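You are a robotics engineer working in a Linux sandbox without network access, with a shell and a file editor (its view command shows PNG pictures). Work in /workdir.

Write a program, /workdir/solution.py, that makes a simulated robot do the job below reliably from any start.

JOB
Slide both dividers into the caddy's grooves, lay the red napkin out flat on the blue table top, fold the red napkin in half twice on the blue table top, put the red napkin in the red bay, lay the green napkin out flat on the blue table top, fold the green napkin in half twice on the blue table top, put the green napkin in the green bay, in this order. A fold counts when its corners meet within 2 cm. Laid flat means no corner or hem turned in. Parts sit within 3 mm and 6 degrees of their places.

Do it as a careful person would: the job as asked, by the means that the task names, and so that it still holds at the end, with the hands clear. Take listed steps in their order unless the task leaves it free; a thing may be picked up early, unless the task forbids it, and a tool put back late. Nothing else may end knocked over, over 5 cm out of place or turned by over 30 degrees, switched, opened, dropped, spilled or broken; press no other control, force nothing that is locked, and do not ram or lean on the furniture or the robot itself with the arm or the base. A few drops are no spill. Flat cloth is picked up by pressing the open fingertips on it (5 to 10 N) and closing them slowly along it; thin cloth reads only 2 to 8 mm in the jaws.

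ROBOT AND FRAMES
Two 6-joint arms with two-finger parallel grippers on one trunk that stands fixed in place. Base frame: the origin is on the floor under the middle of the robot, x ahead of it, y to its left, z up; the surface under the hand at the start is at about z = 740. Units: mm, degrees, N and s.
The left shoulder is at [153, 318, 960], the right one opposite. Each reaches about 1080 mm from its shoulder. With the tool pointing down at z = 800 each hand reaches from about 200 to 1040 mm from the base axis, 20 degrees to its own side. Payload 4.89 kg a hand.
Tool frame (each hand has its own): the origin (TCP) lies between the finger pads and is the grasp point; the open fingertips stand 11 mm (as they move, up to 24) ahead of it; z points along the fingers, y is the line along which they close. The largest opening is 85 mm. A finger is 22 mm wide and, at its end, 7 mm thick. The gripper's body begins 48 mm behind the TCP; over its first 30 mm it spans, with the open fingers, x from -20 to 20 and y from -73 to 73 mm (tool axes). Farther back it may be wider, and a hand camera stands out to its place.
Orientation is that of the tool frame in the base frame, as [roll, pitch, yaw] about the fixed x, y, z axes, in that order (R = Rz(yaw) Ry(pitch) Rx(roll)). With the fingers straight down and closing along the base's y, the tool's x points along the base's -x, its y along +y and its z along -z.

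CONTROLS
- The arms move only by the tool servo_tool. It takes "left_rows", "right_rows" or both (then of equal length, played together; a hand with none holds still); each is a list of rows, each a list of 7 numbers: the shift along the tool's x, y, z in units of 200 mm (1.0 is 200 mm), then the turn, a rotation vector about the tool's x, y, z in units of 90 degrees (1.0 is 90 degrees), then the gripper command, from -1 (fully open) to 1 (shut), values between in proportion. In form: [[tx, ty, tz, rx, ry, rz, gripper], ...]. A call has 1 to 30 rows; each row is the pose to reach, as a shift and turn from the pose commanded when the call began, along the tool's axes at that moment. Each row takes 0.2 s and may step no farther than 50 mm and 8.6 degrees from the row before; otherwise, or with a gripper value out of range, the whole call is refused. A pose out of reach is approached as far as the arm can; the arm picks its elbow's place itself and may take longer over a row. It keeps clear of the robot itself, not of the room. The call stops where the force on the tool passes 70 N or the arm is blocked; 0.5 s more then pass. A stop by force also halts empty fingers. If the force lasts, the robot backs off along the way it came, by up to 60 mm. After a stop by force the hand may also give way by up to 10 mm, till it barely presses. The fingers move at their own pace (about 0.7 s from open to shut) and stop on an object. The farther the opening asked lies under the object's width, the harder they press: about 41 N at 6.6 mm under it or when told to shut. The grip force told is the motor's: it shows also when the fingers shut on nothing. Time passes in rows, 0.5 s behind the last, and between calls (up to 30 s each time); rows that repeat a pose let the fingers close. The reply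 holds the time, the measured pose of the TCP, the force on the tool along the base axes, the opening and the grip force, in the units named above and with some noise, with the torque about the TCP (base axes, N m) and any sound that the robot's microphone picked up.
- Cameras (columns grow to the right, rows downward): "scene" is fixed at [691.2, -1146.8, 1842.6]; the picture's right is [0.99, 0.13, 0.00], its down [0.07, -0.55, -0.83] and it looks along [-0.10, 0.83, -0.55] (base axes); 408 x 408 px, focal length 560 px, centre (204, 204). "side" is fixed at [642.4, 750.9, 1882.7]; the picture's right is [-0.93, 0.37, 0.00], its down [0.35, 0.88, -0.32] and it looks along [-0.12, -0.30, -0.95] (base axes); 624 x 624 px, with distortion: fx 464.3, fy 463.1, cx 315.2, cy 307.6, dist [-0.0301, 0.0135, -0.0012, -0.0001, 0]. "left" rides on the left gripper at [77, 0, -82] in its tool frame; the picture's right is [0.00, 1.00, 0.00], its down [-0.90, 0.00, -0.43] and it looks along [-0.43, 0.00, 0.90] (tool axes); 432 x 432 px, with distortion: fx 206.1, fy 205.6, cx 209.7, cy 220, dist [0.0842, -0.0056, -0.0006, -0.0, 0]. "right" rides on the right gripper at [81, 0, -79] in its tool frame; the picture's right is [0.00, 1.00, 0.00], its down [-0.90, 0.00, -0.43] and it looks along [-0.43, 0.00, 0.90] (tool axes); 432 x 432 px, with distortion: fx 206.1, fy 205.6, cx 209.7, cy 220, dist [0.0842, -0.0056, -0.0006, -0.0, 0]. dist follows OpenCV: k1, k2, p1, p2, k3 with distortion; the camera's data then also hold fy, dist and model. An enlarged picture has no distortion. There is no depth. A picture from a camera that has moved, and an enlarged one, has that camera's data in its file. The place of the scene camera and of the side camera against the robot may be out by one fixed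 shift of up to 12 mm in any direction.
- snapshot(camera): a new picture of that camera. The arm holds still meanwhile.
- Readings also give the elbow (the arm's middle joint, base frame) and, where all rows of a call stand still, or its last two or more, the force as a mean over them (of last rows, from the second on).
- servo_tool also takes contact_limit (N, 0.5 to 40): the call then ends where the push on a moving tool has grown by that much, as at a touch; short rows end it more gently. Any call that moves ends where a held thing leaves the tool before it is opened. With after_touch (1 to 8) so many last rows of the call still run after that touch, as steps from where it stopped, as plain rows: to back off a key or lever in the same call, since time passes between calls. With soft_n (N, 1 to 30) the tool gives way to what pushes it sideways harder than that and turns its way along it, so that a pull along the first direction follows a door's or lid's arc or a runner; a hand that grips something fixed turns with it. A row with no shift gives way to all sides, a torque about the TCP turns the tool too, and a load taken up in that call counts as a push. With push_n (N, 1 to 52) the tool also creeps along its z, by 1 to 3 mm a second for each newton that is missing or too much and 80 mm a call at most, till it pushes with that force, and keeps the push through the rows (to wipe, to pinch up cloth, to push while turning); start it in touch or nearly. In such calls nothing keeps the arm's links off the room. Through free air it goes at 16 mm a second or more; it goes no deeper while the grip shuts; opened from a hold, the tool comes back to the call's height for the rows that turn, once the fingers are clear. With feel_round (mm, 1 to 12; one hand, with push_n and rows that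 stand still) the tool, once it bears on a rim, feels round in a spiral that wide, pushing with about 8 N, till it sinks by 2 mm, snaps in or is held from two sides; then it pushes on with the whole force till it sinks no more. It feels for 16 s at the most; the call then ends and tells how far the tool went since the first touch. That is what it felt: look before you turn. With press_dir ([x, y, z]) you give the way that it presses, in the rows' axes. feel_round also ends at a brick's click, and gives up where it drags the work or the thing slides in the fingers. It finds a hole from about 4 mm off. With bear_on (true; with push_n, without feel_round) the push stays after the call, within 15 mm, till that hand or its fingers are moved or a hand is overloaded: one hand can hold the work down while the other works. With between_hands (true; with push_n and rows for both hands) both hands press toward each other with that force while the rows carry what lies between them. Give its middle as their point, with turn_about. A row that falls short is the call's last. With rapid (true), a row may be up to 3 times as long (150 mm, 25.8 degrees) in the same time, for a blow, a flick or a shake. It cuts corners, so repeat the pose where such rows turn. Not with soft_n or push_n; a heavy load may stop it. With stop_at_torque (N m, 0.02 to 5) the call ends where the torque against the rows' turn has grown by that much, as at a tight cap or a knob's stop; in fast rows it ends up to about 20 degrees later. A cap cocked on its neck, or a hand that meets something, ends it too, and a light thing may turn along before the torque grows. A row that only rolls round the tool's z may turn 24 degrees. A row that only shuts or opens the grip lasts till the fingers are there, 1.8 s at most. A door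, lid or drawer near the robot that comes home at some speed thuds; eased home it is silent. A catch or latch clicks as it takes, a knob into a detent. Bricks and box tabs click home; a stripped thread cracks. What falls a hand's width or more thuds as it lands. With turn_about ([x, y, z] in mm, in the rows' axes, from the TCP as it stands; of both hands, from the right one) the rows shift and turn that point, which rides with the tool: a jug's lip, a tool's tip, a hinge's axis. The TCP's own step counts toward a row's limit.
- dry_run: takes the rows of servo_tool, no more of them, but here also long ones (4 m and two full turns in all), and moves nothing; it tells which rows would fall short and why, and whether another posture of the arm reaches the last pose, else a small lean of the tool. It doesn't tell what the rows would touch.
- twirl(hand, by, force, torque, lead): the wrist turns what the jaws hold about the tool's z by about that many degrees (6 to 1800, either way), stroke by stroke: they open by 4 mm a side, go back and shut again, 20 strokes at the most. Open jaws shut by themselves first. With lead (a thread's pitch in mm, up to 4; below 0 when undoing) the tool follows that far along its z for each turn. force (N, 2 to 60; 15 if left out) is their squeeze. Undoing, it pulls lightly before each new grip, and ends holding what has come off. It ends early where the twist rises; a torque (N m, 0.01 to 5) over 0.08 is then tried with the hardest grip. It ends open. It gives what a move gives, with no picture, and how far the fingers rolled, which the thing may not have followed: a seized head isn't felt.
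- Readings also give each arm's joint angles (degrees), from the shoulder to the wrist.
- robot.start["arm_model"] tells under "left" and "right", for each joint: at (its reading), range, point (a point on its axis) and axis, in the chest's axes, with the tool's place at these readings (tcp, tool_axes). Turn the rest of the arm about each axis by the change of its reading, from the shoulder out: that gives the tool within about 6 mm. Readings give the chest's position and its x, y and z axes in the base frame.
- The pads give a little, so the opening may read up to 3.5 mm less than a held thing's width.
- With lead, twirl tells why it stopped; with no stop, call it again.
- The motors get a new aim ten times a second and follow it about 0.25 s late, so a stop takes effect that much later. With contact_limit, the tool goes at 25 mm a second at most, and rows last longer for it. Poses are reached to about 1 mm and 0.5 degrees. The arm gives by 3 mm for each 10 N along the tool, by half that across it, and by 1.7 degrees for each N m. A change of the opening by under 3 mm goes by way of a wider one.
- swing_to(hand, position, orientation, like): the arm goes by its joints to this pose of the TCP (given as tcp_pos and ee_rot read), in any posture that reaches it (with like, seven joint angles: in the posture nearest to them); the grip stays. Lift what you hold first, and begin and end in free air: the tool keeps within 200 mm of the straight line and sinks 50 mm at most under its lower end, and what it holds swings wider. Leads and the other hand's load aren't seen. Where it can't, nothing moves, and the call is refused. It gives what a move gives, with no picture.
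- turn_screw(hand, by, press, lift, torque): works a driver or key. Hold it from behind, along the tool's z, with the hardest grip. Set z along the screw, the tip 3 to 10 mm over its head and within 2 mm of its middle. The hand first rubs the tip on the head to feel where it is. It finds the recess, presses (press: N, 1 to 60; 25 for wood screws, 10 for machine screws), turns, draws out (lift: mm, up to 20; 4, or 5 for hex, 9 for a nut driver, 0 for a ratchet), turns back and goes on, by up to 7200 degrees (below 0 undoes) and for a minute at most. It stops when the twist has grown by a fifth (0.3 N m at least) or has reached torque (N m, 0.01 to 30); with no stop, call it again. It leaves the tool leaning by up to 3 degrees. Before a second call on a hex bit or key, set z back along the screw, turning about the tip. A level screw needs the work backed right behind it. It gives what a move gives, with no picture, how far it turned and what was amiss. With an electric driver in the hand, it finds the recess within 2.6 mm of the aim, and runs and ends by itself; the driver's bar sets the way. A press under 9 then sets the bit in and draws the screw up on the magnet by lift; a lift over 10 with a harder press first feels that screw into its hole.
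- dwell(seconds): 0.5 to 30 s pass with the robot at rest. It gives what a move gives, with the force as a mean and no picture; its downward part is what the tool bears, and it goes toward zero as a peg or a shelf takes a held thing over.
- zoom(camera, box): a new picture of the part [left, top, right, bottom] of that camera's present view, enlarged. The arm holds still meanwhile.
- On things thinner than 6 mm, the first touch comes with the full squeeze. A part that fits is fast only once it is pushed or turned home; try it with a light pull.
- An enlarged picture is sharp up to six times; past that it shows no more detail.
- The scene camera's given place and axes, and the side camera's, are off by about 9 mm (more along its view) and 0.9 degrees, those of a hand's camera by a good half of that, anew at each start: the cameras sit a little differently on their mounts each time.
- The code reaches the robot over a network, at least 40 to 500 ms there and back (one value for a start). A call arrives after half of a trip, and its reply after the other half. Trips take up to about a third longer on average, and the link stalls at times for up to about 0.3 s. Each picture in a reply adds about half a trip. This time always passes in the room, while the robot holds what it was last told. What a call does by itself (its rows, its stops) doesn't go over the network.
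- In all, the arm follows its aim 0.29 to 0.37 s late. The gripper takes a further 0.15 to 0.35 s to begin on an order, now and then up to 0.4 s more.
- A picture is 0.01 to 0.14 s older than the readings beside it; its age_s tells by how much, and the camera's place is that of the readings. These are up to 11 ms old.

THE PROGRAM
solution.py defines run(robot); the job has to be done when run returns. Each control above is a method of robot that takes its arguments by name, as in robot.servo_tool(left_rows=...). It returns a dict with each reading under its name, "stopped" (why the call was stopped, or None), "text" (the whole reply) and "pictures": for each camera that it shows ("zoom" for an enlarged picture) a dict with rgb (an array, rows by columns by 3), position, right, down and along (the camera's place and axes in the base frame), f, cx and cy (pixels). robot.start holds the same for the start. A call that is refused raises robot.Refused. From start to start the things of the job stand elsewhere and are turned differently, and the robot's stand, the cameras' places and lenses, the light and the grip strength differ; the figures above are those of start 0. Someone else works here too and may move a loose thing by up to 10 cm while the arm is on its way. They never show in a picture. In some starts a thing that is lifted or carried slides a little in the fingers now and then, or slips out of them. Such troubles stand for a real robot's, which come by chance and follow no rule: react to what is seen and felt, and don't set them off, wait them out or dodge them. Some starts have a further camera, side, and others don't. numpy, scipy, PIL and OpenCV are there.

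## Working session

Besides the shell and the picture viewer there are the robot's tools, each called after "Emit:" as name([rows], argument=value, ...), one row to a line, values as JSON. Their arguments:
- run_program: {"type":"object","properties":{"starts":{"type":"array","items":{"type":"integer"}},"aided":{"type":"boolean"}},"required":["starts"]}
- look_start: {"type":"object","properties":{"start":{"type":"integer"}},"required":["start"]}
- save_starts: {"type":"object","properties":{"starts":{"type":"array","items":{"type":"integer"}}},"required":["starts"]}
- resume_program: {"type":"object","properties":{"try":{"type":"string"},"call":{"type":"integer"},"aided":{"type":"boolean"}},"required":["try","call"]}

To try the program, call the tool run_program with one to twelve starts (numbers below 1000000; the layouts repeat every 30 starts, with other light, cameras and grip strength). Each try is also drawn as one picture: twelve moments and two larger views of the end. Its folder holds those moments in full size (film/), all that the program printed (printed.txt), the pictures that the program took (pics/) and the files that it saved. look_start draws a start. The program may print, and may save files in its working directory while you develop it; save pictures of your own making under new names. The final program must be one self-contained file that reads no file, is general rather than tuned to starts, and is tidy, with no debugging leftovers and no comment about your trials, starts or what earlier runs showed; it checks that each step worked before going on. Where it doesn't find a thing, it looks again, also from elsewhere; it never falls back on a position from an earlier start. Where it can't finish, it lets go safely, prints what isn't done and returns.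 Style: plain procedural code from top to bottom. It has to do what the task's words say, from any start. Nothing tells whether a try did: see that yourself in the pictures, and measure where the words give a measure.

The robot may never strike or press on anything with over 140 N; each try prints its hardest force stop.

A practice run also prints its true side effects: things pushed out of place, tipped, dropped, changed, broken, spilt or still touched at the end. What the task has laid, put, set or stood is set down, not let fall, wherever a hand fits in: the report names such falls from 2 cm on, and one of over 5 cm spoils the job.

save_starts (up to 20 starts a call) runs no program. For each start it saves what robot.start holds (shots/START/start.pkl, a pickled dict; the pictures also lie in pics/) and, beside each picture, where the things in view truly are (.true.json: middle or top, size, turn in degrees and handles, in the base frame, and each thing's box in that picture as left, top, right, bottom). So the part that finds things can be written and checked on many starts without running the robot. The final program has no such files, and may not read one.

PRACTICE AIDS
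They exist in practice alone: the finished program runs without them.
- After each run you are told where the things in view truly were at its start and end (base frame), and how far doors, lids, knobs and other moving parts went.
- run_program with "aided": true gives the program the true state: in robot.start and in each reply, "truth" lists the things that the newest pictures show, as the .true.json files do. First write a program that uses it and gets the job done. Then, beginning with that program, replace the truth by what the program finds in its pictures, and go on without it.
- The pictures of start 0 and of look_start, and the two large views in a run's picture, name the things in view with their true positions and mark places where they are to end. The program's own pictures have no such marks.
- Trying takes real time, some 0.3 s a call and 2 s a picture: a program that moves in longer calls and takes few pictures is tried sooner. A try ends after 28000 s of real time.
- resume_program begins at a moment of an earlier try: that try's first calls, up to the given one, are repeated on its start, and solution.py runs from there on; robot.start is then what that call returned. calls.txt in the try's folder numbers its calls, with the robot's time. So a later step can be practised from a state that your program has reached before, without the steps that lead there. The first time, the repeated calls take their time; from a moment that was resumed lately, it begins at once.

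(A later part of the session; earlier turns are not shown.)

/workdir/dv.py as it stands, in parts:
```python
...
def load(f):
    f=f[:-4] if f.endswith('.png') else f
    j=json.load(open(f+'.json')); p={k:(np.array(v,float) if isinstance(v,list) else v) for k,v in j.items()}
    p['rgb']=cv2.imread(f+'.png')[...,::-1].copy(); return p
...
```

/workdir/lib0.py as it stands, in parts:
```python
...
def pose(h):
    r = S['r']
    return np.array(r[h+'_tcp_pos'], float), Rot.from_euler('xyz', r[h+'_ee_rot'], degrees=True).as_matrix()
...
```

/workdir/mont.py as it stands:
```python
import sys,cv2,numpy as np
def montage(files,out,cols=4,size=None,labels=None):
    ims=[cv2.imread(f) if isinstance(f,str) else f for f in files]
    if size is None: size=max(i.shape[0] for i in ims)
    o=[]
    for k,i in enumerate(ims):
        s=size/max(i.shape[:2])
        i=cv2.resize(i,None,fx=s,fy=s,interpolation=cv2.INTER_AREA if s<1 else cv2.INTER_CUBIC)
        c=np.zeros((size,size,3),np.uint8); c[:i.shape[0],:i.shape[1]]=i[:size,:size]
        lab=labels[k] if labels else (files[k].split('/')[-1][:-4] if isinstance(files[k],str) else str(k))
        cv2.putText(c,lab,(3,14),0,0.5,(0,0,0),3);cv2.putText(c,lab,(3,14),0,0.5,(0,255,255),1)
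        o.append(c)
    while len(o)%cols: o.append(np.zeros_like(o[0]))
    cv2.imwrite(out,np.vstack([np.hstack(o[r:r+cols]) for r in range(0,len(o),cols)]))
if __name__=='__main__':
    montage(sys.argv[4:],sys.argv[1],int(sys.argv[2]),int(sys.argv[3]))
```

View /workdir/v/a.png

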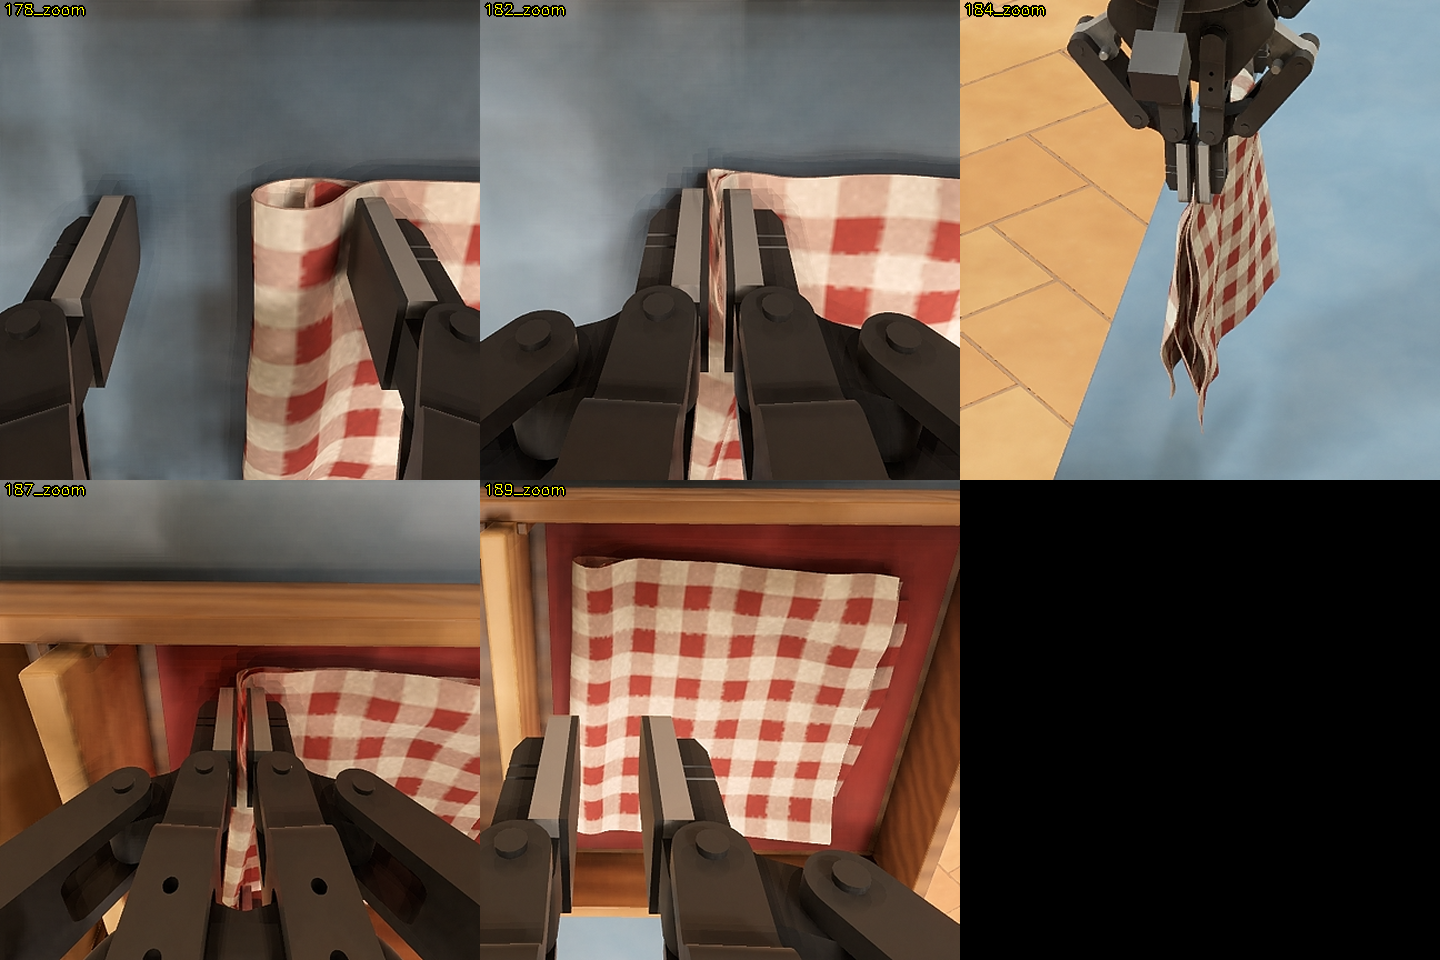

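```bash
cd /workdir
python3 - <<'E'
import pickle, numpy as np, json, glob
from PIL import Image
print(Image.open(sorted(glob.glob('runs/030_start0/pics/*zoom.png'))[-1]).size)
print(open(sorted(glob.glob('runs/030_start0/pics/*zoom.json'))[-1]).read()[:600])
for s in range(30):
    d = pickle.load(open(f'shots/{s}/start.pkl','rb'))
    p=d['pictures']
    print(s, d['left_tcp_pos'], d['left_ee_rot'], d['right_tcp_pos'], d['right_ee_rot'], 'side' in p, round(p['left']['f'],1), p['left']['rgb'].shape[0], round(p['right']['f'],1), np.round(p['scene']['position']))
print(d.keys()); print(p['left'].keys())
print(open(glob.glob('shots/3/pics/*scene.true.json')[0]).read()[:1500])
E
cat kin.py; cat dv.py
```

```text
(432, 432)
{"position": [525.7, -99.0, 979.1], "right": [-1.0, -0.0007, -0.0058], "down": [-0.0031, 0.9002, 0.4354], "along": [0.0049, 0.4354, -0.9002], "f": 461.8, "cx": 112.5, "cy": 174.4, "age_s": 0.083}
0 [421.7, 569.1, 1089.1] [-180.0, 0.0, -180.0] [471.1, 56.1, 993.5] [-180.0, 0.0, 180.0] True 206.1 432 206.1 [  691. -1147.  1843.]
1 [387.9, 529.5, 990.1] [180.0, 0.0, -180.0] [470.9, 56.1, 989.5] [-180.0, 0.0, -180.0] True 206.1 432 206.1 [ 634. -397. 1605.]
2 [477.8, 505.5, 1069.9] [-180.0, 0.0, -180.0] [560.3, 6.9, 1030.6] [180.0, 0.0, 179.9] True 206.1 432 206.1 [ 683. 1254. 1987.]
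3 [460.6, 478.0, 1087.5] [-180.0, 0.0, 180.0] [465.2, 91.2, 995.6] [180.0, 0.0, 180.0] True 206.1 432 206.1 [ 730. -449. 2017.]
4 [366.1, 568.3, 1021.7] [-180.0, 0.0, 180.0] [558.6, 39.5, 1065.7] [179.9, 0.0, 179.9] True 206.1 432 206.1 [ 748. -253. 1717.]
5 [373.4, 558.0, 1025.2] [-180.0, 0.0, 179.9] [467.9, 78.2, 1008.9] [-180.0, 0.0, -180.0] True 206.1 432 206.1 [ 768. 1514. 2282.]
6 [380.0, 551.2, 984.2] [-180.0, 0.0, 180.0] [466.9, 82.1, 1070.0] [180.0, 0.0, 180.0] True 206.1 432 206.1 [ 590. -527. 1423.]
7 [378.6, 577.7, 1063.8] [-180.0, 0.0, -180.0] [556.9, 65.5, 1019.8] [180.0, 0.1, 180.0] True 206.1 432 206.1 [ 692. 1280. 1411.]
8 [366.6, 567.0, 1050.4] [180.0, 0.0, 180.0] [382.2, 68.1, 1083.8] [180.0, 0.0, 179.9] True 206.1 432 206.1 [ 536. 1789. 2017.]
9 [357.3, 492.8, 1041.2] [180.0, 0.0, 180.0] [472.5, 41.2, 1073.8] [180.0, 0.0, 180.0] True 206.1 432 206.1 [ 585. 1139. 1624.]
10 [416.4, 439.0, 1055.2] [180.0, 0.0, -180.0] [560.2, 1.7, 1088.3] [179.9, 0.0, 179.9] True 206.1 432 206.1 [ 740. 1110. 1628.]
11 [393.6, 513.2, 1086.0] [180.0, 0.0, -180.0] [471.4, 52.7, 997.5] [180.0, 0.0, 180.0] True 206.1 432 206.1 [ 692.  477. 2296.]
12 [453.9, 515.1, 1059.0] [-180.0, 0.0, 180.0] [473.4, 30.2, 1082.9] [-180.0, 0.0, -180.0] True 206.1 432 206.1 [ 575. 1051. 1709.]
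13 [508.5, 525.1, 1074.6] [180.0, 0.0, 180.0] [473.0, 36.0, 1074.7] [-180.0, 0.0, 180.0] True 206.1 432 206.1 [ 768. 1001. 1718.]
14 [462.9, 515.9, 994.2] [-180.0, 0.0, 180.0] [558.6, 41.6, 1049.0] [179.9, 0.0, 179.9] True 206.1 432 206.1 [ 641. 1001. 1743.]
15 [431.9, 655.6, 1045.1] [-180.0, 0.0, 180.0] [472.3, 45.0, 1004.8] [-180.0, 0.0, -180.0] True 206.1 432 206.1 [ 689. -390. 1601.]
16 [362.8, 519.2, 1054.6] [180.0, 0.0, -180.0] [559.3, 31.9, 1018.9] [-180.0, 0.0, 179.9] True 206.1 432 206.1 [ 770. 1009. 1711.]
17 [381.8, 533.3, 1066.2] [179.9, 0.0, 179.9] [468.7, 71.0, 1038.6] [180.0, 0.0, 180.0] True 206.1 432 206.1 [ 650. 1232. 2008.]
18 [458.6, 492.9, 1089.3] [-180.0, 0.0, -180.0] [559.4, 30.6, 1053.6] [179.9, 0.0, 179.9] True 206.1 432 206.1 [ 711.  709. 1888.]
19 [381.6, 490.9, 1083.0] [180.0, 0.0, 180.0] [470.5, 61.6, 993.2] [-180.0, 0.0, 180.0] True 206.1 432 206.1 [ 673. 1123. 1631.]
20 [427.1, 543.2, 1047.6] [180.0, 0.0, -180.0] [469.0, 69.8, 1049.9] [-180.0, 0.0, -180.0] True 206.1 432 206.1 [ 545.  452. 1955.]
21 [375.7, 519.3, 1011.9] [-180.0, 0.0, 180.0] [560.1, 20.0, 1040.6] [-180.0, 0.0, 179.9] True 206.1 432 206.1 [ 597. 1020. 1734.]
22 [447.0, 505.1, 1045.9] [-180.0, 0.0, 180.0] [559.6, 29.1, 1031.2] [-180.0, 0.0, 179.9] True 206.1 432 206.1 [ 757. 1208. 1505.]
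23 [521.4, 561.3, 1065.4] [180.0, 0.0, -180.0] [473.4, 29.6, 1084.9] [-180.0, 0.0, -180.0] True 206.1 432 206.1 [ 714. 1192. 1540.]
24 [402.2, 536.0, 1069.6] [180.0, 0.0, 179.9] [467.2, 81.2, 1021.9] [180.0, 0.0, 180.0] True 206.1 432 206.1 [ 692. 1055. 1692.]
25 [447.5, 610.7, 994.1] [180.0, 0.0, 180.0] [472.5, 40.6, 1089.3] [-180.0, 0.0, -180.0] True 206.1 432 206.1 [ 764. 1262. 1416.]
26 [483.6, 632.6, 997.0] [180.0, 0.0, -180.0] [468.2, 73.5, 1014.5] [180.0, 0.0, 180.0] True 206.1 432 206.1 [ 727.  993. 1735.]
27 [458.1, 608.7, 1037.9] [180.0, 0.0, 180.0] [560.6, 9.8, 1005.0] [-180.0, 0.1, -180.0] True 206.1 432 206.1 [ 550. 1131. 1634.]
28 [422.7, 513.5, 1024.0] [-180.0, 0.0, -180.0] [472.8, 35.6, 996.6] [180.0, 0.0, -180.0] True 206.1 432 206.1 [ 772.  954. 1752.]
29 [406.4, 581.8, 988.3] [180.0, 0.0, 180.0] [470.3, 62.9, 991.6] [180.0, 0.0, 180.0] True 206.1 432 206.1 [ 750. -215. 1744.]
dict_keys(['stopped', 'text', 'clock', 'left_tcp_pos', 'left_ee_rot', 'left_force', 'left_ft_torque', 'left_gripper_width', 'left_grip_force', 'left_joint angles', 'left_elbow', 'right_tcp_pos', 'right_ee_rot', 'right_force', 'right_ft_torque', 'right_gripper_width', 'right_grip_force', 'right_joint angles', 'right_elbow', 'chest position', 'chest axes', 'pictures', 'arm_model'])
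dict_keys(['position', 'right', 'down', 'along', 'f', 'cx', 'cy', 'fy', 'dist', 'model', 'age_s', 'rgb'])
{"time_s": 0.0, "things": [{"name": "divider", "centre": [570.0, 296.0, 766.0], "size": [198.0, 10.0, 52.0], "yaw": -76.0, "tilt": 0, "foot_top_z": [740.0, 792.0], "box": [208, 203, 215, 278]}, {"name": "divider", "centre": [693.0, 315.0, 766.0], "size": [198.0, 10.0, 52.0], "yaw": -80.0, "tilt": 0, "foot_top_z": [740.0, 792.0], "box": [256, 205, 263, 280]}, {"name": "red napkin", "centre": [475.0, 701.0, 759.0], "corners": [[434.0, 593.0, 741.0], [565.0, 634.0, 745.0], [567.0, 773.0, 741.0], [393.0, 755.0, 746.0]], "top_z": 801.0, "own_corners": [[462.0, 781.0, 741.0], [390.0, 681.0, 764.0], [434.0, 593.0, 741.0], [567.0, 773.0, 741.0]], "lies_open": 0.31, "box": [179, 102, 244, 157]}, {"name": "blue table top", "top": [608.0, 380.0, 740.0], "size": [944.0, 558.0], "yaw": -90.0}, {"name": "red bay", "top": [463.0, 45.0, 746.0], "size": [196.0, 192.0], "yaw": -90.0}, {"name": "green napkin", "centre": [695.0, 690.0, 757.0], "corners": [[690.0, 562.0, 741.0], [776.0, 582.0, 744.0], [692.0, 796.0, 759.0], [611.0, 734.0, 741.0]], "top_z": 789.0, "own_corners": [[692.0, 796.0, 759.0], [682.0, 703.0, 741.0], [690.0, 562.0, 741.0], [730.0, 737.0, 741.0]], "lies_open": 0.25, "box": [253, 113, 306, 175]}, {"name": "green bay", "top": [715.0, 45.0, 746.0], "size": [196.0, 192.0], "yaw": -90.0}, {"name": "table caddy", "centre": [589.0, 45.0, 762.0], "size": [216.0, 460.0, 45.0], "yaw": -90.0, "tilt": 0, "foot_top_z": [740.0, 785.0], "box": [90, 274, 301, 399]}]}
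import numpy as np, pickle
from scipy.spatial.transform import Rotation as Rot
from scipy.optimize import least_squares
M=pickle.load(open('/workdir/shots/0/start.pkl','rb'))['arm_model']
def fk(h,q):
    m=M[h]; R=np.eye(3); t=np.zeros(3); pts=[]
    for i in range(7):
        p=np.array(m['point'][i]); pts.append(R@p+t+[0,0,960])
        Q=Rot.from_rotvec(np.array(m['axis'][i])*np.radians(q[i]-m['at'][i])).as_matrix()
        t=t+R@(p-Q@p); R=R@Q
    return R@m['tcp']+t+[0,0,960], R@np.array(m['tool_axes']).T, np.array(pts)
def ik(h,p,R,q0=None):
    m=M[h]; idx=[0,1,3,4,5,6]; q=np.array(m['at'] if q0 is None else q0,float)
    lo,hi=np.array(m['range'])[idx].T; lo[-1]=-400; hi[-1]=400
    def f(x):
        q[idx]=x; a,B,_=fk(h,q); return np.r_[a-p,Rot.from_matrix(B.T@R).as_rotvec()*300]
    s=least_squares(f,q[idx].copy(),bounds=(lo,hi)); q[idx]=s.x
    return q.copy(),np.linalg.norm(s.fun),fk(h,q)[2]
import json,cv2,numpy as np
def load(f):
    f=f[:-4] if f.endswith('.png') else f
    j=json.load(open(f+'.json')); p={k:(np.array(v,float) if isinstance(v,list) else v) for k,v in j.items()}
    p['rgb']=cv2.imread(f+'.png')[...,::-1].copy(); return p
def proj(p,X):
    d=np.asarray(X,float)-p['position']; z=d@p['along']; x=d@p['right']/z; y=d@p['down']/z
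    if 'dist' in p:
        k1,k2,p1,p2,k3=p['dist']; r=x*x+y*y; s=1+k1*r+k2*r*r+k3*r**3
        x,y=x*s+2*p1*x*y+p2*(r+2*x*x),y*s+p1*(r+2*y*y)+2*p2*x*y
    return np.stack([p['f']*x+p['cx'],p.get('fy',p['f'])*y+p['cy']],-1)
def back(p,uv,z):
    uv=np.asarray(uv,float).reshape(-1,1,2)
    K=np.array([[p['f'],0,p['cx']],[0,p.get('fy',p['f']),p['cy']],[0,0,1]])
    n=cv2.undistortPoints(uv,K,p.get('dist',np.zeros(5)))[:,0]
    d=n[:,:1]*p['right']+n[:,1:]*p['down']+p['along']
    return p['position']+d*((z-p['position'][2])/d[:,2:])
def ortho(p,x0,x1,y0,y1,z,res=1):
    X,Y=np.meshgrid(np.arange(x0,x1,res),np.arange(y0,y1,res),indexing='ij')
    uv=proj(p,np.stack([X,Y,np.full(X.shape,z)],-1)).astype(np.float32)
    return cv2.remap(p['rgb'],uv[...,0],uv[...,1],cv2.INTER_LINEAR)
```

```bash
cd /workdir; mkdir -p src; cat > src/a_motion.py <<'E'
import cv2
import numpy as np
from scipy import ndimage, optimize
from scipy.spatial.transform import Rotation

HANDS = ('left', 'right')
SHOULDER = {'left': np.array([60.0, 420.0, 960.0]), 'right': np.array([60.0, -420.0, 960.0])}
TIP = 24.0  # the shut fingertips stand this far ahead of the TCP

world = {}  # the robot, its last reply and what has been measured
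aim = {}    # per hand: fingertip x, y, z, yaw, lean along x, lean along y, opening
told = {}   # per hand: the tool pose last commanded


# ---------------------------------------------------------------- geometry

def vec(*parts):
    return np.hstack(parts).astype(float)


def norm(v):
    return np.linalg.norm(v, axis=-1)


def unit(v):
    return np.asarray(v, float) / norm(v)


def cross(a, b):
    return a[..., 0] * b[..., 1] - a[..., 1] * b[..., 0]


def heading(v):
    return np.degrees(np.arctan2(v[1], v[0]))


def towards(angle):
    return vec(np.cos(np.radians(angle)), np.sin(np.radians(angle)))


def wrap(angle, low=-180, period=360):
    return (angle - low) % period + low


# ---------------------------------------------------------------- moving

def reading(hand, name):
    return world['reply'][f'{hand}_{name}']


def measured_pose(hand):
    turn = Rotation.from_euler('xyz', reading(hand, 'ee_rot'), degrees=True)
    return vec(reading(hand, 'tcp_pos')), turn.as_matrix()


def tip_rise(opening):
    """How far open fingertips stand behind shut ones."""
    return TIP + 32.6 - np.sqrt(57.15 ** 2 - (opening / 2 - 4.9) ** 2)


def leaning(lean):
    return Rotation.from_rotvec([lean[1], -lean[0], 0], degrees=True)


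def tool_pose(hand, goal):
    """The TCP pose for an aim. The hand leans outward where it would not reach upright."""
    out = goal[:2] - SHOULDER[hand][:2]
    tilts = np.radians(np.arange(0, 35, 0.25))
    ahead = np.sqrt(out @ out - 127 ** 2) - 266 * np.sin(tilts) - 100 * np.cos(tilts)
    above = goal[2] + 266 * np.cos(tilts) - 100 * np.sin(tilts) - SHOULDER[hand][2]
    need = np.degrees(tilts[np.argmax(vec(np.hypot(ahead, above)[:-1], 0) < 820)])
    lean = goal[4:6] + (unit(out) * max(0, need - goal[4:6] @ unit(out)) if need else 0)
    axes = (leaning(lean) * Rotation.from_euler('z', goal[3], degrees=True)).as_matrix() * [-1, 1, -1]
    return goal[:3] - axes[:, 2] * TIP, axes


def take_stock(hand):
    """Make the aim what the arm really does."""
    told[hand] = place, axes = measured_pose(hand)
    fingers = axes[:, 2]
    lean = fingers[:2] / max(norm(fingers[:2]), 1e-9) * np.degrees(np.arccos(min(1, -fingers[2])))
    upright = leaning(lean).inv().apply(axes[:, 1])
    joints = reading(hand, 'joint angles')
    wound = (joints[6] - joints[0]) * (1 if hand == 'left' else -1)
    opening = aim[hand][6] if hand in aim else min(85, reading(hand, 'gripper_width'))
    aim[hand] = vec(place + fingers * TIP, wrap(heading(upright) - 90, wound - 180), lean, opening)


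def play(paths, **options):
    """Run the hands through lists of aims. Returns why they ended early, or None."""
    for first in range(0, len(next(iter(paths.values()))), 30):
        rows = {}
        for hand, path in paths.items():
            start, start_axes = told[hand]
            rows[hand + '_rows'] = []
            for aim[hand] in path[first:first + 30]:
                told[hand] = place, axes = tool_pose(hand, aim[hand])
                turn = Rotation.from_matrix(start_axes.T @ axes).as_rotvec(degrees=True)
                grip = np.clip(1 - 2 * aim[hand][6] / 85, -1, 1)
                rows[hand + '_rows'].append(vec(start_axes.T @ (place - start) / 200, turn / 90, grip).tolist())
        world['reply'] = world['robot'].servo_tool(**rows, **options)
        short = 'out of reach' in world['reply']['text']
        if world['reply']['stopped'] or short:
            for hand in paths:
                take_stock(hand)
            return world['reply']['stopped'] or 'out of reach'
    return None


def to(at=None, z=None, yaw=None, lean=None, opening=None, by=None):
    """A waypoint; what is left out stays as it is."""
    return dict(at=at, z=z, yaw=yaw, lean=lean, opening=opening, by=by)


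def reached(start, waypoint):
    goal = start.copy()
    for key, part in (('at', slice(0, 2)), ('z', 2), ('yaw', 3), ('lean', slice(4, 6)), ('opening', 6)):
        if waypoint[key] is not None:
            goal[part] = waypoint[key]
    if waypoint['by'] is not None:
        goal[:3] += waypoint['by']
    return goal


def rows_allowed(hand, path):
    poses = [tool_pose(hand, goal) for goal in path]
    return all(norm(a[0] - b[0]) < 47 and Rotation.from_matrix(a[1].T @ b[1]).magnitude() < np.radians(7.8)
               for a, b in zip(poses, poses[1:]))


def move(ways, step=45, **options):
    """Move the hands together through their waypoints, by at most step mm a row."""
    paths = {hand: [aim[hand]] for hand in ways}
    for k in range(max(map(len, ways.values()))):
        legs = {hand: (paths[hand][-1], reached(paths[hand][-1], way[k] if k < len(way) else to()))
                for hand, way in ways.items()}
        count = max(1, *(int(np.ceil(norm(b[:3] - a[:3]) / step - 1e-6)) for a, b in legs.values()))
        while not all(rows_allowed(hand, np.linspace(a, b, count + 1)) for hand, (a, b) in legs.items()):
            count += 1
        for hand, (a, b) in legs.items():
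            paths[hand] += list(np.linspace(a, b, count + 1)[1:])
    return play({hand: path[1:] for hand, path in paths.items()}, **options)


def go(hand, *waypoints, **options):
    return move({hand: waypoints}, **options)


def go_all(hands, *waypoints, **options):
    return move({hand: waypoints for hand in hands}, **options)


def settle(hand):
    """Take out the small difference between the aim and the measured pose."""
    goal = aim[hand]
    play({hand: [goal]})
    take_stock(hand)
    play({hand: [goal]})


E
cat > src/b_camera.py <<'E'
# ---------------------------------------------------------------- cameras

def project(picture, points):
    local = (np.asarray(points, float) - picture['position']) @ picture['axes']
    return local[..., :2] / np.maximum(local[..., 2:], 1e-3) * picture['f'] + picture['centre']


def corrected(picture, error):
    """The picture with its camera shifted and turned by the error of the mount."""
    return dict(picture, position=picture['position'] + picture['axes'] @ error[:3],
                axes=picture['axes'] @ Rotation.from_rotvec(error[3:], degrees=True).as_matrix())


def camera_data(shot):
    return dict(rgb=np.ascontiguousarray(shot['rgb']), position=vec(shot['position']), f=shot['f'],
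                axes=np.array([shot['right'], shot['down'], shot['along']], float).T, centre=vec(shot['cx'], shot['cy']))


def note_camera(hand, shot):
    """Keep the hand camera's data in the tool's frame."""
    place, axes = measured_pose(hand)
    camera = camera_data(shot)
    world['camera', hand] = dict(camera, position=axes.T @ (camera['position'] - place), axes=axes.T @ camera['axes'])
    world['error', hand] = np.zeros(6)


def photo(hand, points=None):
    """An enlarged picture of the hand camera that takes in these points, or else its whole view."""
    camera = world['camera', hand]
    width = len(camera['rgb'])
    box = [0, 0, width, width]
    if points is not None:
        place, axes = measured_pose(hand)
        pixels = np.clip(project(camera, (np.asarray(points) - place) @ axes), 0, width)
        half = np.clip(np.ptp(pixels, axis=0).max() / 2 + 4, 30, width / 2)
        middle = np.clip((pixels.min(0) + pixels.max(0)) / 2, half, width - half)
        box = [int(v) for v in vec(middle - half, middle + half)]
    shot = world['robot'].zoom(camera=hand, box=box)['pictures']['zoom']
    return corrected(camera_data(shot), world['error', hand])


def square(centre, size, z):
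    return [vec(vec(centre) + size / 2 * vec(i, j), z) for i in (-1, 1) for j in (-1, 1)]


E
cat > src/dev.py <<'E'
import time, pickle
_play = play
def play(paths, **options):
    t = world['reply']['clock']; r = _play(paths, **options)
    if r and 'as was asked' not in r: print('   STOP', round(world['reply']['clock'], 1), r, '|', ' | '.join(l for l in world['reply']['text'].split('\n') if 'reach' in l or 'stops so far' in l)[:300])
    return r
T0 = time.time()
def st(h, tag=''):
    p, R = measured_pose(h); print(' ', tag, h, world['reply']['clock'], (p+R[:, 2]*TIP).round(1), 'F', reading(h, 'force'), 'T', reading(h, 'ft_torque'), 'w', reading(h, 'gripper_width'), reading(h, 'grip_force'), 'real', round(time.time()-T0))
def begin(robot):
    world['robot'] = robot; world['reply'] = robot.start
    if 'left_tcp_pos' not in world['reply']: world['reply'] = robot.dwell(seconds=0.5)
    for h in HANDS:
        take_stock(h)
        if aim[h][6] < 12: aim[h][6] = 0
        note_camera(h, robot.start['pictures'].get(h) or robot.snapshot(camera=h)['pictures'][h])
E
cat > e.py <<'E'
def run(robot):
    begin(robot); print('wall', time.time())
    move({'left': [to(z=1100), to((520, 380), 1220, 0, (0, 0), 85)], 'right': [to(z=1100), to((450, -350), 1050, 0, (0, 0), 85)]})
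    go('left', to()); photo('left'); st('left')
    C = vec(589, 45)
    for h, views in (('left', ((0, 0, 0, 260), (60, 0, 0, 330), (-90, 0, 0, 200), (-90, 0, -20, 300), (0, 20, 0, 220))), ('right', ((0, 0, 0, 260), (-60, 0, 0, 330), (90, 0, 0, 200), (90, 0, 20, 300), (0, 20, 0, 220)))):
        for yaw, lx, ly, d in views:
            f = leaning((lx, ly)).apply([0, 0, -1]); p = vec(C + 50 * towards(yaw), 760) - f * d
            go(h, to(p[:2], p[2], yaw, (lx, ly)), to(), to()); photo(h, square(C, 330, 760)); st(h)
        go(h, to((450, 500 if h == 'left' else -350), 1050, 0, (0, 0)))
    print('wall', time.time())
E
cat > mk.sh <<'E'
#!/bin/bash
cat src/[a-z]_*.py src/dev.py e.py > solution.py; python3 -m pyflakes solution.py 2>/dev/null; python3 -c "import ast;ast.parse(open('/workdir/solution.py').read())"
E
chmod +x mk.sh; ./mk.sh
```

```text
(no output)
```

Emit:
run_program(starts=[1,2,3,4,5,6], aided=true)

```text
start 1: the program ran to its end; ended at 53 s after 25 calls; force stops 0; side effects: none; picture: runs/031_start1/film.png
truly, at the start (base frame, mm): divider middle [560.0, 298.0, 766.0], turned -110.0 degrees; divider middle [648.0, 346.0, 766.0], turned -101.0 degrees; red napkin middle [475.0, 701.0, 759.0], its own corners [[462.0, 781.0, 741.0], [390.0, 681.0, 764.0], [434.0, 593.0, 741.0], [567.0, 773.0, 741.0]], 31% lying open; blue table top top [608.0, 380.0, 740.0], turned -90.0 degrees; red bay top [463.0, 45.0, 746.0], turned -90.0 degrees; green napkin middle [695.0, 690.0, 757.0], its own corners [[692.0, 796.0, 759.0], [682.0, 703.0, 741.0], [690.0, 562.0, 741.0], [730.0, 737.0, 741.0]], 25% lying open; green bay top [715.0, 45.0, 746.0], turned -90.0 degrees; table caddy middle [589.0, 45.0, 762.0], turned -90.0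 degrees
truly, at the end (base frame, mm): divider middle [560.0, 298.0, 766.0], turned -110.0 degrees; divider middle [648.0, 346.0, 766.0], turned -101.0 degrees; red napkin middle [475.0, 701.0, 759.0], its own corners [[462.0, 781.0, 741.0], [390.0, 681.0, 764.0], [434.0, 593.0, 741.0], [567.0, 773.0, 741.0]], 31% lying open; blue table top top [608.0, 380.0, 740.0], turned -90.0 degrees; red bay top [463.0, 45.0, 746.0], turned -90.0 degrees; green napkin middle [695.0, 690.0, 757.0], its own corners [[692.0, 796.0, 759.0], [682.0, 703.0, 741.0], [690.0, 562.0, 741.0], [730.0, 737.0, 741.0]], 25% lying open; green bay top [715.0, 45.0, 746.0], turned -90.0 degrees
truly, parts that move: light switch rocker turns from -7 (shut) to 7 (open) degrees: 7 at the start, 7 to 7 on the way, 7 at the end
wall 1797929407.1777525
   left 4.8 [ 520.5  380.2 1220.3] F [-0.2, 0.2, -0.4] T [0.03, 0.01, -0.03] w 85.0 0.0 real 9
   left 8.7 [ 637.2   47.4 1020.8] F [1.4, 0.4, 0.5] T [-0.03, -0.01, 0.01] w 85.0 0.1 real 13
   left 12.3 [ 613.3   88.9 1089.8] F [0.2, -0.6, 0.7] T [-0.01, 0.03, 0.01] w 85.0 0.0 real 17
   left 18.4 [588.4  -4.6 961. ] F [0.3, 0.7, 0.2] T [0.0, -0.01, 0.02] w 85.0 0.0 real 25
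   left 20.9 [ 587.1  102.  1043.3] F [0.9, 0.2, -0.2] T [-0.02, 0.0, 0.01] w 85.0 0.1 real 28
   left 25.2 [563.1  46.  967.8] F [0.9, 0.4, 0.7] T [-0.01, -0.01, 0.01] w 85.0 0.2 real 32
   right 32.5 [ 638.1   42.6 1020.4] F [0.1, 0.2, -0.2] T [0.0, -0.01, -0.01] w 85.3 0.1 real 42
   right 36.0 [ 614.4    2.  1090.1] F [-0.4, -0.2, 0.6] T [0.02, 0.0, 0.0] w 85.3 0.0 real 47
   right 41.9 [589.4  94.8 959.7] F [0.4, 0.5, 0.6] T [-0.02, 0.0, 0.02] w 85.3 0.0 real 55
   right 44.5 [ 589.3   -7.4 1042.6] F [0.1, -0.3, 0.0] T [-0.03, 0.01, 0.01] w 85.3 0.0 real 59
   right 48.8 [563.9  45.4 967. ] F [0.0, 0.6, -0.3] T [0.0, 0.0, 0.01] w 85.3 0.1 real 65
wall 1797929478.1683912

start 2: the program ran to its end; ended at 44 s after 25 calls; force stops 0; side effects: none; picture: runs/031_start2/film.png
truly, at the start (base frame, mm): divider middle [545.0, 345.0, 766.0], turned -118.0 degrees; divider middle [686.0, 343.0, 766.0], turned -81.0 degrees; red napkin middle [475.0, 701.0, 759.0], its own corners [[462.0, 781.0, 741.0], [390.0, 681.0, 764.0], [434.0, 593.0, 741.0], [567.0, 773.0, 741.0]], 31% lying open; blue table top top [608.0, 380.0, 740.0], turned -90.0 degrees; red bay top [463.0, 45.0, 746.0], turned -90.0 degrees; green napkin middle [695.0, 690.0, 757.0], its own corners [[692.0, 796.0, 759.0], [682.0, 703.0, 741.0], [690.0, 562.0, 741.0], [730.0, 737.0, 741.0]], 25% lying open; green bay top [715.0, 45.0, 746.0], turned -90.0 degrees; table caddy middle [589.0, 45.0, 762.0], turned -90.0 degrees; light switch rocker middle [884.0, -200.0, 1143.0], turned to 7.0 degrees (shut -7.0, open 7.0)
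truly, at the end (base frame, mm): divider middle [545.0, 345.0, 766.0], turned -118.0 degrees; divider middle [686.0, 343.0, 766.0], turned -81.0 degrees; red napkin middle [475.0, 701.0, 759.0], its own corners [[462.0, 781.0, 741.0], [390.0, 681.0, 764.0], [434.0, 593.0, 741.0], [567.0, 773.0, 741.0]], 31% lying open; blue table top top [608.0, 380.0, 740.0], turned -90.0 degrees; red bay top [463.0, 45.0, 746.0], turned -90.0 degrees; green napkin middle [695.0, 690.0, 757.0], its own corners [[692.0, 796.0, 759.0], [682.0, 703.0, 741.0], [690.0, 562.0, 741.0], [730.0, 737.0, 741.0]], 25% lying open; green bay top [715.0, 45.0, 746.0], turned -90.0 degrees
truly, parts that move: light switch rocker turns from -7 (shut) to 7 (open) degrees: 7 at the start, 7 to 7 on the way, 7 at the end
wall 1797929407.3391883
   left 4.2 [ 519.8  378.6 1219.6] F [1.1, 0.7, -0.8] T [-0.01, 0.05, 0.03] w 85.0 0.1 real 5
   left 7.5 [ 638.5   47.  1020.5] F [0.1, -0.5, 0.6] T [-0.01, -0.02, -0.01] w 85.0 0.1 real 9
   left 10.4 [ 614.    88.8 1091.3] F [-0.1, 0.7, 0.3] T [0.01, 0.0, 0.0] w 85.0 0.1 real 12
   left 15.8 [588.4  -4.3 958.8] F [0.0, -0.6, 0.3] T [-0.02, -0.02, 0.01] w 85.0 0.1 real 19
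   left 17.6 [ 588.6   98.5 1041.9] F [-0.6, -0.2, 0.7] T [0.01, -0.03, 0.04] w 85.0 0.0 real 22
   left 21.4 [563.6  46.3 966.1] F [-0.1, 0.2, 0.1] T [0.01, 0.03, -0.01] w 85.0 0.1 real 26
   right 27.6 [ 637.6   46.  1019.2] F [0.6, -0.7, -0.5] T [0.0, -0.01, -0.01] w 85.2 0.0 real 32
   right 30.5 [ 613.8    2.6 1090.6] F [0.3, -0.5, 0.1] T [0.01, 0.0, -0.02] w 85.2 0.1 real 36
   right 35.8 [589.3  94.5 961.1] F [0.5, -0.3, -1.0] T [0.01, 0.04, -0.01] w 85.2 0.1 real 44
   right 37.7 [ 588.7   -6.5 1043.5] F [0.0, -0.6, -0.1] T [0.02, 0.0, 0.01] w 85.2 0.0 real 48
   right 41.4 [562.1  44.6 965.5] F [-0.2, 0.7, -0.2] T [0.02, 0.02, -0.01] w 85.2 0.0 real 53
wall 1797929463.95583

start 3: the program ran to its end; ended at 45 s after 25 calls; force stops 0; side effects: none; picture: runs/031_start3/film.png
truly, at the start (base frame, mm): divider middle [570.0, 296.0, 766.0], turned -76.0 degrees; divider middle [693.0, 315.0, 766.0], turned -80.0 degrees; red napkin middle [475.0, 701.0, 759.0], its own corners [[462.0, 781.0, 741.0], [390.0, 681.0, 764.0], [434.0, 593.0, 741.0], [567.0, 773.0, 741.0]], 31% lying open; blue table top top [608.0, 380.0, 740.0], turned -90.0 degrees; red bay top [463.0, 45.0, 746.0], turned -90.0 degrees; green napkin middle [695.0, 690.0, 757.0], its own corners [[692.0, 796.0, 759.0], [682.0, 703.0, 741.0], [690.0, 562.0, 741.0], [730.0, 737.0, 741.0]], 25% lying open; green bay top [715.0, 45.0, 746.0], turned -90.0 degrees; table caddy middle [589.0, 45.0, 762.0], turned -90.0 degrees
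truly, at the end (base frame, mm): divider middle [570.0, 296.0, 766.0], turned -76.0 degrees; divider middle [693.0, 315.0, 766.0], turned -80.0 degrees; red napkin middle [475.0, 701.0, 759.0], its own corners [[462.0, 781.0, 741.0], [390.0, 681.0, 764.0], [434.0, 593.0, 741.0], [567.0, 773.0, 741.0]], 31% lying open; blue table top top [608.0, 380.0, 740.0], turned -90.0 degrees; red bay top [463.0, 45.0, 746.0], turned -90.0 degrees; green napkin middle [695.0, 690.0, 757.0], its own corners [[692.0, 796.0, 759.0], [682.0, 703.0, 741.0], [690.0, 562.0, 741.0], [730.0, 737.0, 741.0]], 25% lying open; green bay top [715.0, 45.0, 746.0], turned -90.0 degrees
truly, parts that move: light switch rocker turns from -7 (shut) to 7 (open) degrees: 7 at the start, 7 to 7 on the way, 7 at the end
wall 1797929407.1402874
   left 5.1 [ 518.6  379.9 1220.1] F [-0.2, 0.3, -0.6] T [-0.01, 0.0, -0.04] w 85.3 0.0 real 7
   left 8.3 [ 638.4   44.  1021. ] F [-0.1, 0.1, -0.1] T [0.02, -0.01, -0.01] w 85.3 0.0 real 12
   left 11.1 [ 613.2   88.7 1089.8] F [0.2, -0.1, -0.3] T [0.01, 0.03, 0.0] w 85.3 0.0 real 17
   left 16.3 [588.   -4.7 960.4] F [0.1, -0.9, -0.3] T [0.01, -0.02, 0.0] w 85.3 0.1 real 24
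   left 18.1 [ 591.3   97.9 1042.9] F [0.7, 0.2, -0.1] T [0.02, 0.0, -0.01] w 85.3 0.2 real 28
   left 21.7 [563.2  45.  966.7] F [0.5, 1.5, -0.2] T [0.0, -0.01, 0.01] w 85.3 0.1 real 33
   right 27.8 [ 641.3   45.3 1021.2] F [-0.5, -0.2, -0.5] T [-0.04, 0.0, 0.06] w 85.1 0.2 real 44
   right 31.5 [ 614.6    1.6 1090.2] F [-1.0, 0.2, -0.5] T [0.01, 0.01, 0.02] w 85.1 0.0 real 50
   right 36.7 [588.5  95.2 960.1] F [0.4, -0.1, -0.2] T [0.02, 0.01, 0.03] w 85.1 0.1 real 58
   right 38.5 [ 591.5   -8.1 1040. ] F [0.2, 0.1, -0.5] T [-0.03, 0.02, 0.01] w 85.1 0.0 real 62
   right 42.1 [563.4  45.2 967.6] F [-0.2, -0.9, 0.2] T [-0.01, 0.01, -0.01] w 85.1 0.0 real 66
wall 1797929475.3422434

start 4: the program ran to its end; ended at 47 s after 25 calls; force stops 0; side effects: none; picture: runs/031_start4/film.png
truly, at the start (base frame, mm): divider middle [560.0, 312.0, 766.0], turned -92.0 degrees; divider middle [656.0, 281.0, 766.0], turned -73.0 degrees; red napkin middle [475.0, 701.0, 759.0], its own corners [[462.0, 781.0, 741.0], [390.0, 681.0, 764.0], [434.0, 593.0, 741.0], [567.0, 773.0, 741.0]], 31% lying open; blue table top top [608.0, 380.0, 740.0], turned -90.0 degrees; red bay top [463.0, 45.0, 746.0], turned -90.0 degrees; green napkin middle [695.0, 690.0, 757.0], its own corners [[692.0, 796.0, 759.0], [682.0, 703.0, 741.0], [690.0, 562.0, 741.0], [730.0, 737.0, 741.0]], 25% lying open; green bay top [715.0, 45.0, 746.0], turned -90.0 degrees; table caddy middle [589.0, 45.0, 762.0], turned -90.0 degrees; light switch rocker middle [884.0, -200.0, 1143.0], turned to 7.0 degrees (shut -7.0, open 7.0)
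truly, at the end (base frame, mm): divider middle [560.0, 312.0, 766.0], turned -92.0 degrees; divider middle [656.0, 281.0, 766.0], turned -73.0 degrees; red napkin middle [475.0, 701.0, 759.0], its own corners [[462.0, 781.0, 741.0], [390.0, 681.0, 764.0], [434.0, 593.0, 741.0], [567.0, 773.0, 741.0]], 31% lying open; blue table top top [608.0, 380.0, 740.0], turned -90.0 degrees; red bay top [463.0, 45.0, 746.0], turned -90.0 degrees; green napkin middle [695.0, 690.0, 757.0], its own corners [[692.0, 796.0, 759.0], [682.0, 703.0, 741.0], [690.0, 562.0, 741.0], [730.0, 737.0, 741.0]], 25% lying open; green bay top [715.0, 45.0, 746.0], turned -90.0 degrees
truly, parts that move: light switch rocker turns from -7 (shut) to 7 (open) degrees: 7 at the start, 7 to 7 on the way, 7 at the end
wall 1797929409.1052504
   left 4.3 [ 520.6  379.9 1220.9] F [-0.7, 0.0, 0.5] T [0.0, -0.05, -0.01] w 85.2 0.1 real 5
   left 7.9 [ 639.1   44.7 1021.1] F [0.7, -0.2, -0.6] T [0.05, 0.01, -0.01] w 85.2 0.1 real 10
   left 11.0 [ 613.3   88.3 1088.8] F [-0.9, 1.1, 0.0] T [0.0, -0.01, 0.04] w 85.2 0.2 real 15
   left 16.5 [589.   -3.8 959.6] F [-0.1, -0.1, -0.2] T [-0.02, -0.03, -0.02] w 85.2 0.0 real 24
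   left 18.6 [ 588.    95.9 1042.3] F [-0.7, -0.7, -0.1] T [-0.01, 0.01, 0.0] w 85.2 0.1 real 27
   left 22.6 [563.2  44.7 965.9] F [0.2, -0.5, -0.4] T [-0.05, -0.02, -0.02] w 85.2 0.1 real 33
   right 29.2 [ 639.7   46.2 1020.1] F [0.0, -0.6, 0.6] T [-0.01, 0.02, 0.03] w 85.0 0.1 real 42
   right 32.3 [ 613.9    2.7 1090.5] F [-0.3, -0.3, 0.6] T [-0.01, 0.0, 0.0] w 85.0 0.0 real 46
   right 37.8 [588.4  96.4 960.5] F [-0.1, 0.3, -0.3] T [0.01, 0.0, 0.0] w 85.0 0.1 real 53
   right 39.9 [ 588.4   -6.9 1044.5] F [-0.4, -0.2, -0.4] T [0.01, -0.02, -0.02] w 85.0 0.1 real 56
   right 43.8 [564.9  45.3 967.2] F [0.8, -0.8, 0.5] T [-0.02, 0.04, -0.01] w 85.0 0.1 real 63
wall 1797929474.669341

start 5: the program ran to its end; ended at 45 s after 25 calls; force stops 0; side effects: none; picture: runs/031_start5/film.png
truly, at the start (base frame, mm): divider middle [575.0, 300.0, 766.0], turned -101.0 degrees; divider middle [643.0, 330.0, 766.0], turned -97.0 degrees; red napkin middle [475.0, 701.0, 759.0], its own corners [[462.0, 781.0, 741.0], [390.0, 681.0, 764.0], [434.0, 593.0, 741.0], [567.0, 773.0, 741.0]], 31% lying open; blue table top top [608.0, 380.0, 740.0], turned -90.0 degrees; red bay top [463.0, 45.0, 746.0], turned -90.0 degrees; green napkin middle [695.0, 690.0, 757.0], its own corners [[692.0, 796.0, 759.0], [682.0, 703.0, 741.0], [690.0, 562.0, 741.0], [730.0, 737.0, 741.0]], 25% lying open; green bay top [715.0, 45.0, 746.0], turned -90.0 degrees; table caddy middle [589.0, 45.0, 762.0], turned -90.0 degrees
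truly, at the end (base frame, mm): divider middle [575.0, 300.0, 766.0], turned -101.0 degrees; divider middle [643.0, 330.0, 766.0], turned -97.0 degrees; red napkin middle [475.0, 701.0, 759.0], its own corners [[462.0, 781.0, 741.0], [390.0, 681.0, 764.0], [434.0, 593.0, 741.0], [567.0, 773.0, 741.0]], 31% lying open; blue table top top [608.0, 380.0, 740.0], turned -90.0 degrees; red bay top [463.0, 45.0, 746.0], turned -90.0 degrees; green napkin middle [695.0, 690.0, 757.0], its own corners [[692.0, 796.0, 759.0], [682.0, 703.0, 741.0], [690.0, 562.0, 741.0], [730.0, 737.0, 741.0]], 25% lying open; green bay top [715.0, 45.0, 746.0], turned -90.0 degrees
truly, parts that move: light switch rocker turns from -7 (shut) to 7 (open) degrees: 7 at the start, 7 to 7 on the way, 7 at the end
wall 1797929407.8422995
   left 4.5 [ 520.4  380.9 1220.9] F [-0.4, 0.0, -0.8] T [0.01, -0.02, 0.0] w 85.0 0.0 real 5
   left 7.8 [ 639.7   45.5 1019.9] F [-0.1, 0.7, 0.2] T [0.01, -0.01, 0.01] w 85.0 0.1 real 10
   left 10.8 [ 614.1   88.7 1089.7] F [0.1, -0.5, -0.1] T [0.01, -0.06, -0.02] w 85.0 0.0 real 13
   left 16.1 [589.4  -5.  959.9] F [-0.3, 0.3, 0.5] T [0.01, 0.0, -0.02] w 85.0 0.0 real 21
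   left 18.0 [ 588.7   96.6 1042.1] F [-0.3, 0.7, 0.2] T [-0.01, 0.02, -0.01] w 85.0 0.1 real 24
   left 21.8 [564.1  45.7 966.3] F [-0.1, 0.2, 0.0] T [-0.01, 0.01, -0.02] w 85.0 0.1 real 29
   right 28.1 [ 638.3   45.4 1019.4] F [-0.3, 0.6, 1.0] T [0.0, -0.02, -0.02] w 84.9 0.1 real 38
   right 31.0 [ 613.9    1.9 1089.6] F [0.0, 0.1, 0.0] T [-0.01, 0.0, -0.03] w 84.9 0.1 real 42
   right 36.3 [588.5  95.5 959.8] F [-0.1, 0.0, 0.5] T [0.02, -0.02, -0.02] w 84.9 0.0 real 48
   right 38.3 [ 588.2   -7.2 1042.6] F [-0.3, -0.2, 0.3] T [-0.03, 0.03, 0.0] w 84.9 0.2 real 51
   right 42.0 [563.7  45.3 967.3] F [-0.1, 0.4, -0.4] T [0.01, 0.0, -0.03] w 84.9 0.1 real 57
wall 1797929466.946186

start 6: the program ran to its end; ended at 45 s after 25 calls; force stops 0; side effects: none; picture: runs/031_start6/film.png
truly, at the start (base frame, mm): divider middle [605.0, 295.0, 766.0], turned -92.0 degrees; divider middle [694.0, 288.0, 766.0], turned -66.0 degrees; red napkin middle [475.0, 701.0, 759.0], its own corners [[462.0, 781.0, 741.0], [390.0, 681.0, 764.0], [434.0, 593.0, 741.0], [567.0, 773.0, 741.0]], 31% lying open; blue table top top [608.0, 380.0, 740.0], turned -90.0 degrees; red bay top [463.0, 45.0, 746.0], turned -90.0 degrees; green napkin middle [695.0, 690.0, 757.0], its own corners [[692.0, 796.0, 759.0], [682.0, 703.0, 741.0], [690.0, 562.0, 741.0], [730.0, 737.0, 741.0]], 25% lying open; green bay top [715.0, 45.0, 746.0], turned -90.0 degrees; table caddy middle [589.0, 45.0, 762.0], turned -90.0 degrees
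truly, at the end (base frame, mm): divider middle [605.0, 295.0, 766.0], turned -92.0 degrees; divider middle [694.0, 288.0, 766.0], turned -66.0 degrees; red napkin middle [475.0, 701.0, 759.0], its own corners [[462.0, 781.0, 741.0], [390.0, 681.0, 764.0], [434.0, 593.0, 741.0], [567.0, 773.0, 741.0]], 31% lying open; red bay top [463.0, 45.0, 746.0], turned -90.0 degrees; green napkin middle [695.0, 690.0, 757.0], its own corners [[692.0, 796.0, 759.0], [682.0, 703.0, 741.0], [690.0, 562.0, 741.0], [730.0, 737.0, 741.0]], 25% lying open; green bay top [715.0, 45.0, 746.0], turned -90.0 degrees
truly, parts that move: light switch rocker turns from -7 (shut) to 7 (open) degrees: 7 at the start, 7 to 7 on the way, 7 at the end
wall 1797929407.1384597
   left 4.5 [ 520.2  381.2 1220.3] F [-0.1, 1.0, 0.2] T [-0.01, -0.02, -0.02] w 85.5 0.0 real 5
   left 7.9 [ 638.5   44.2 1020.4] F [-0.3, -0.5, -1.0] T [-0.01, 0.01, -0.01] w 85.5 0.1 real 11
   left 10.9 [ 613.8   88.2 1090.1] F [0.1, -0.1, -0.7] T [-0.01, -0.01, 0.01] w 85.5 0.0 real 15
   left 16.2 [589.   -4.6 960.3] F [0.3, -0.4, -0.7] T [0.0, 0.0, 0.04] w 85.5 0.1 real 21
   left 18.2 [ 590.3   99.  1040.9] F [0.8, -0.8, -0.3] T [0.03, -0.01, -0.03] w 85.5 0.0 real 25
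   left 21.9 [563.5  45.2 967.3] F [0.4, 0.5, 0.4] T [-0.03, -0.01, 0.0] w 85.5 0.1 real 29
   right 28.3 [ 640.    44.6 1018.8] F [-0.1, -0.9, 0.2] T [-0.05, 0.01, 0.02] w 85.1 0.2 real 36
   right 31.2 [ 613.8    1.8 1089.8] F [0.3, -0.2, 0.3] T [0.0, -0.03, -0.02] w 85.1 0.1 real 39
   right 36.6 [589.   95.4 960.2] F [0.3, -0.3, 0.3] T [-0.01, -0.01, 0.0] w 85.1 0.0 real 47
   right 38.6 [ 588.2   -7.4 1042.5] F [1.0, 0.3, 0.1] T [0.01, 0.0, -0.03] w 85.1 0.1 real 50
   right 42.3 [563.8  45.4 966.7] F [-0.3, 0.3, -0.5] T [0.03, 0.04, 0.03] w 85.1 0.0 real 58
wall 1797929467.018248
```

```bash
cd /workdir; ls runs | tail -7
```

```text
030_start0
031_start1
031_start2
031_start3
031_start4
031_start5
031_start6
```

```bash
cd /workdir; python3 mont.py v/a.png 4 432 $(ls runs/031_start1/pics/*zoom.png | head -8) $(ls runs/031_start4/pics/*zoom.png | head -2) $(ls runs/031_start6/pics/*zoom.png | head -2)
```

```text
(no output)
```

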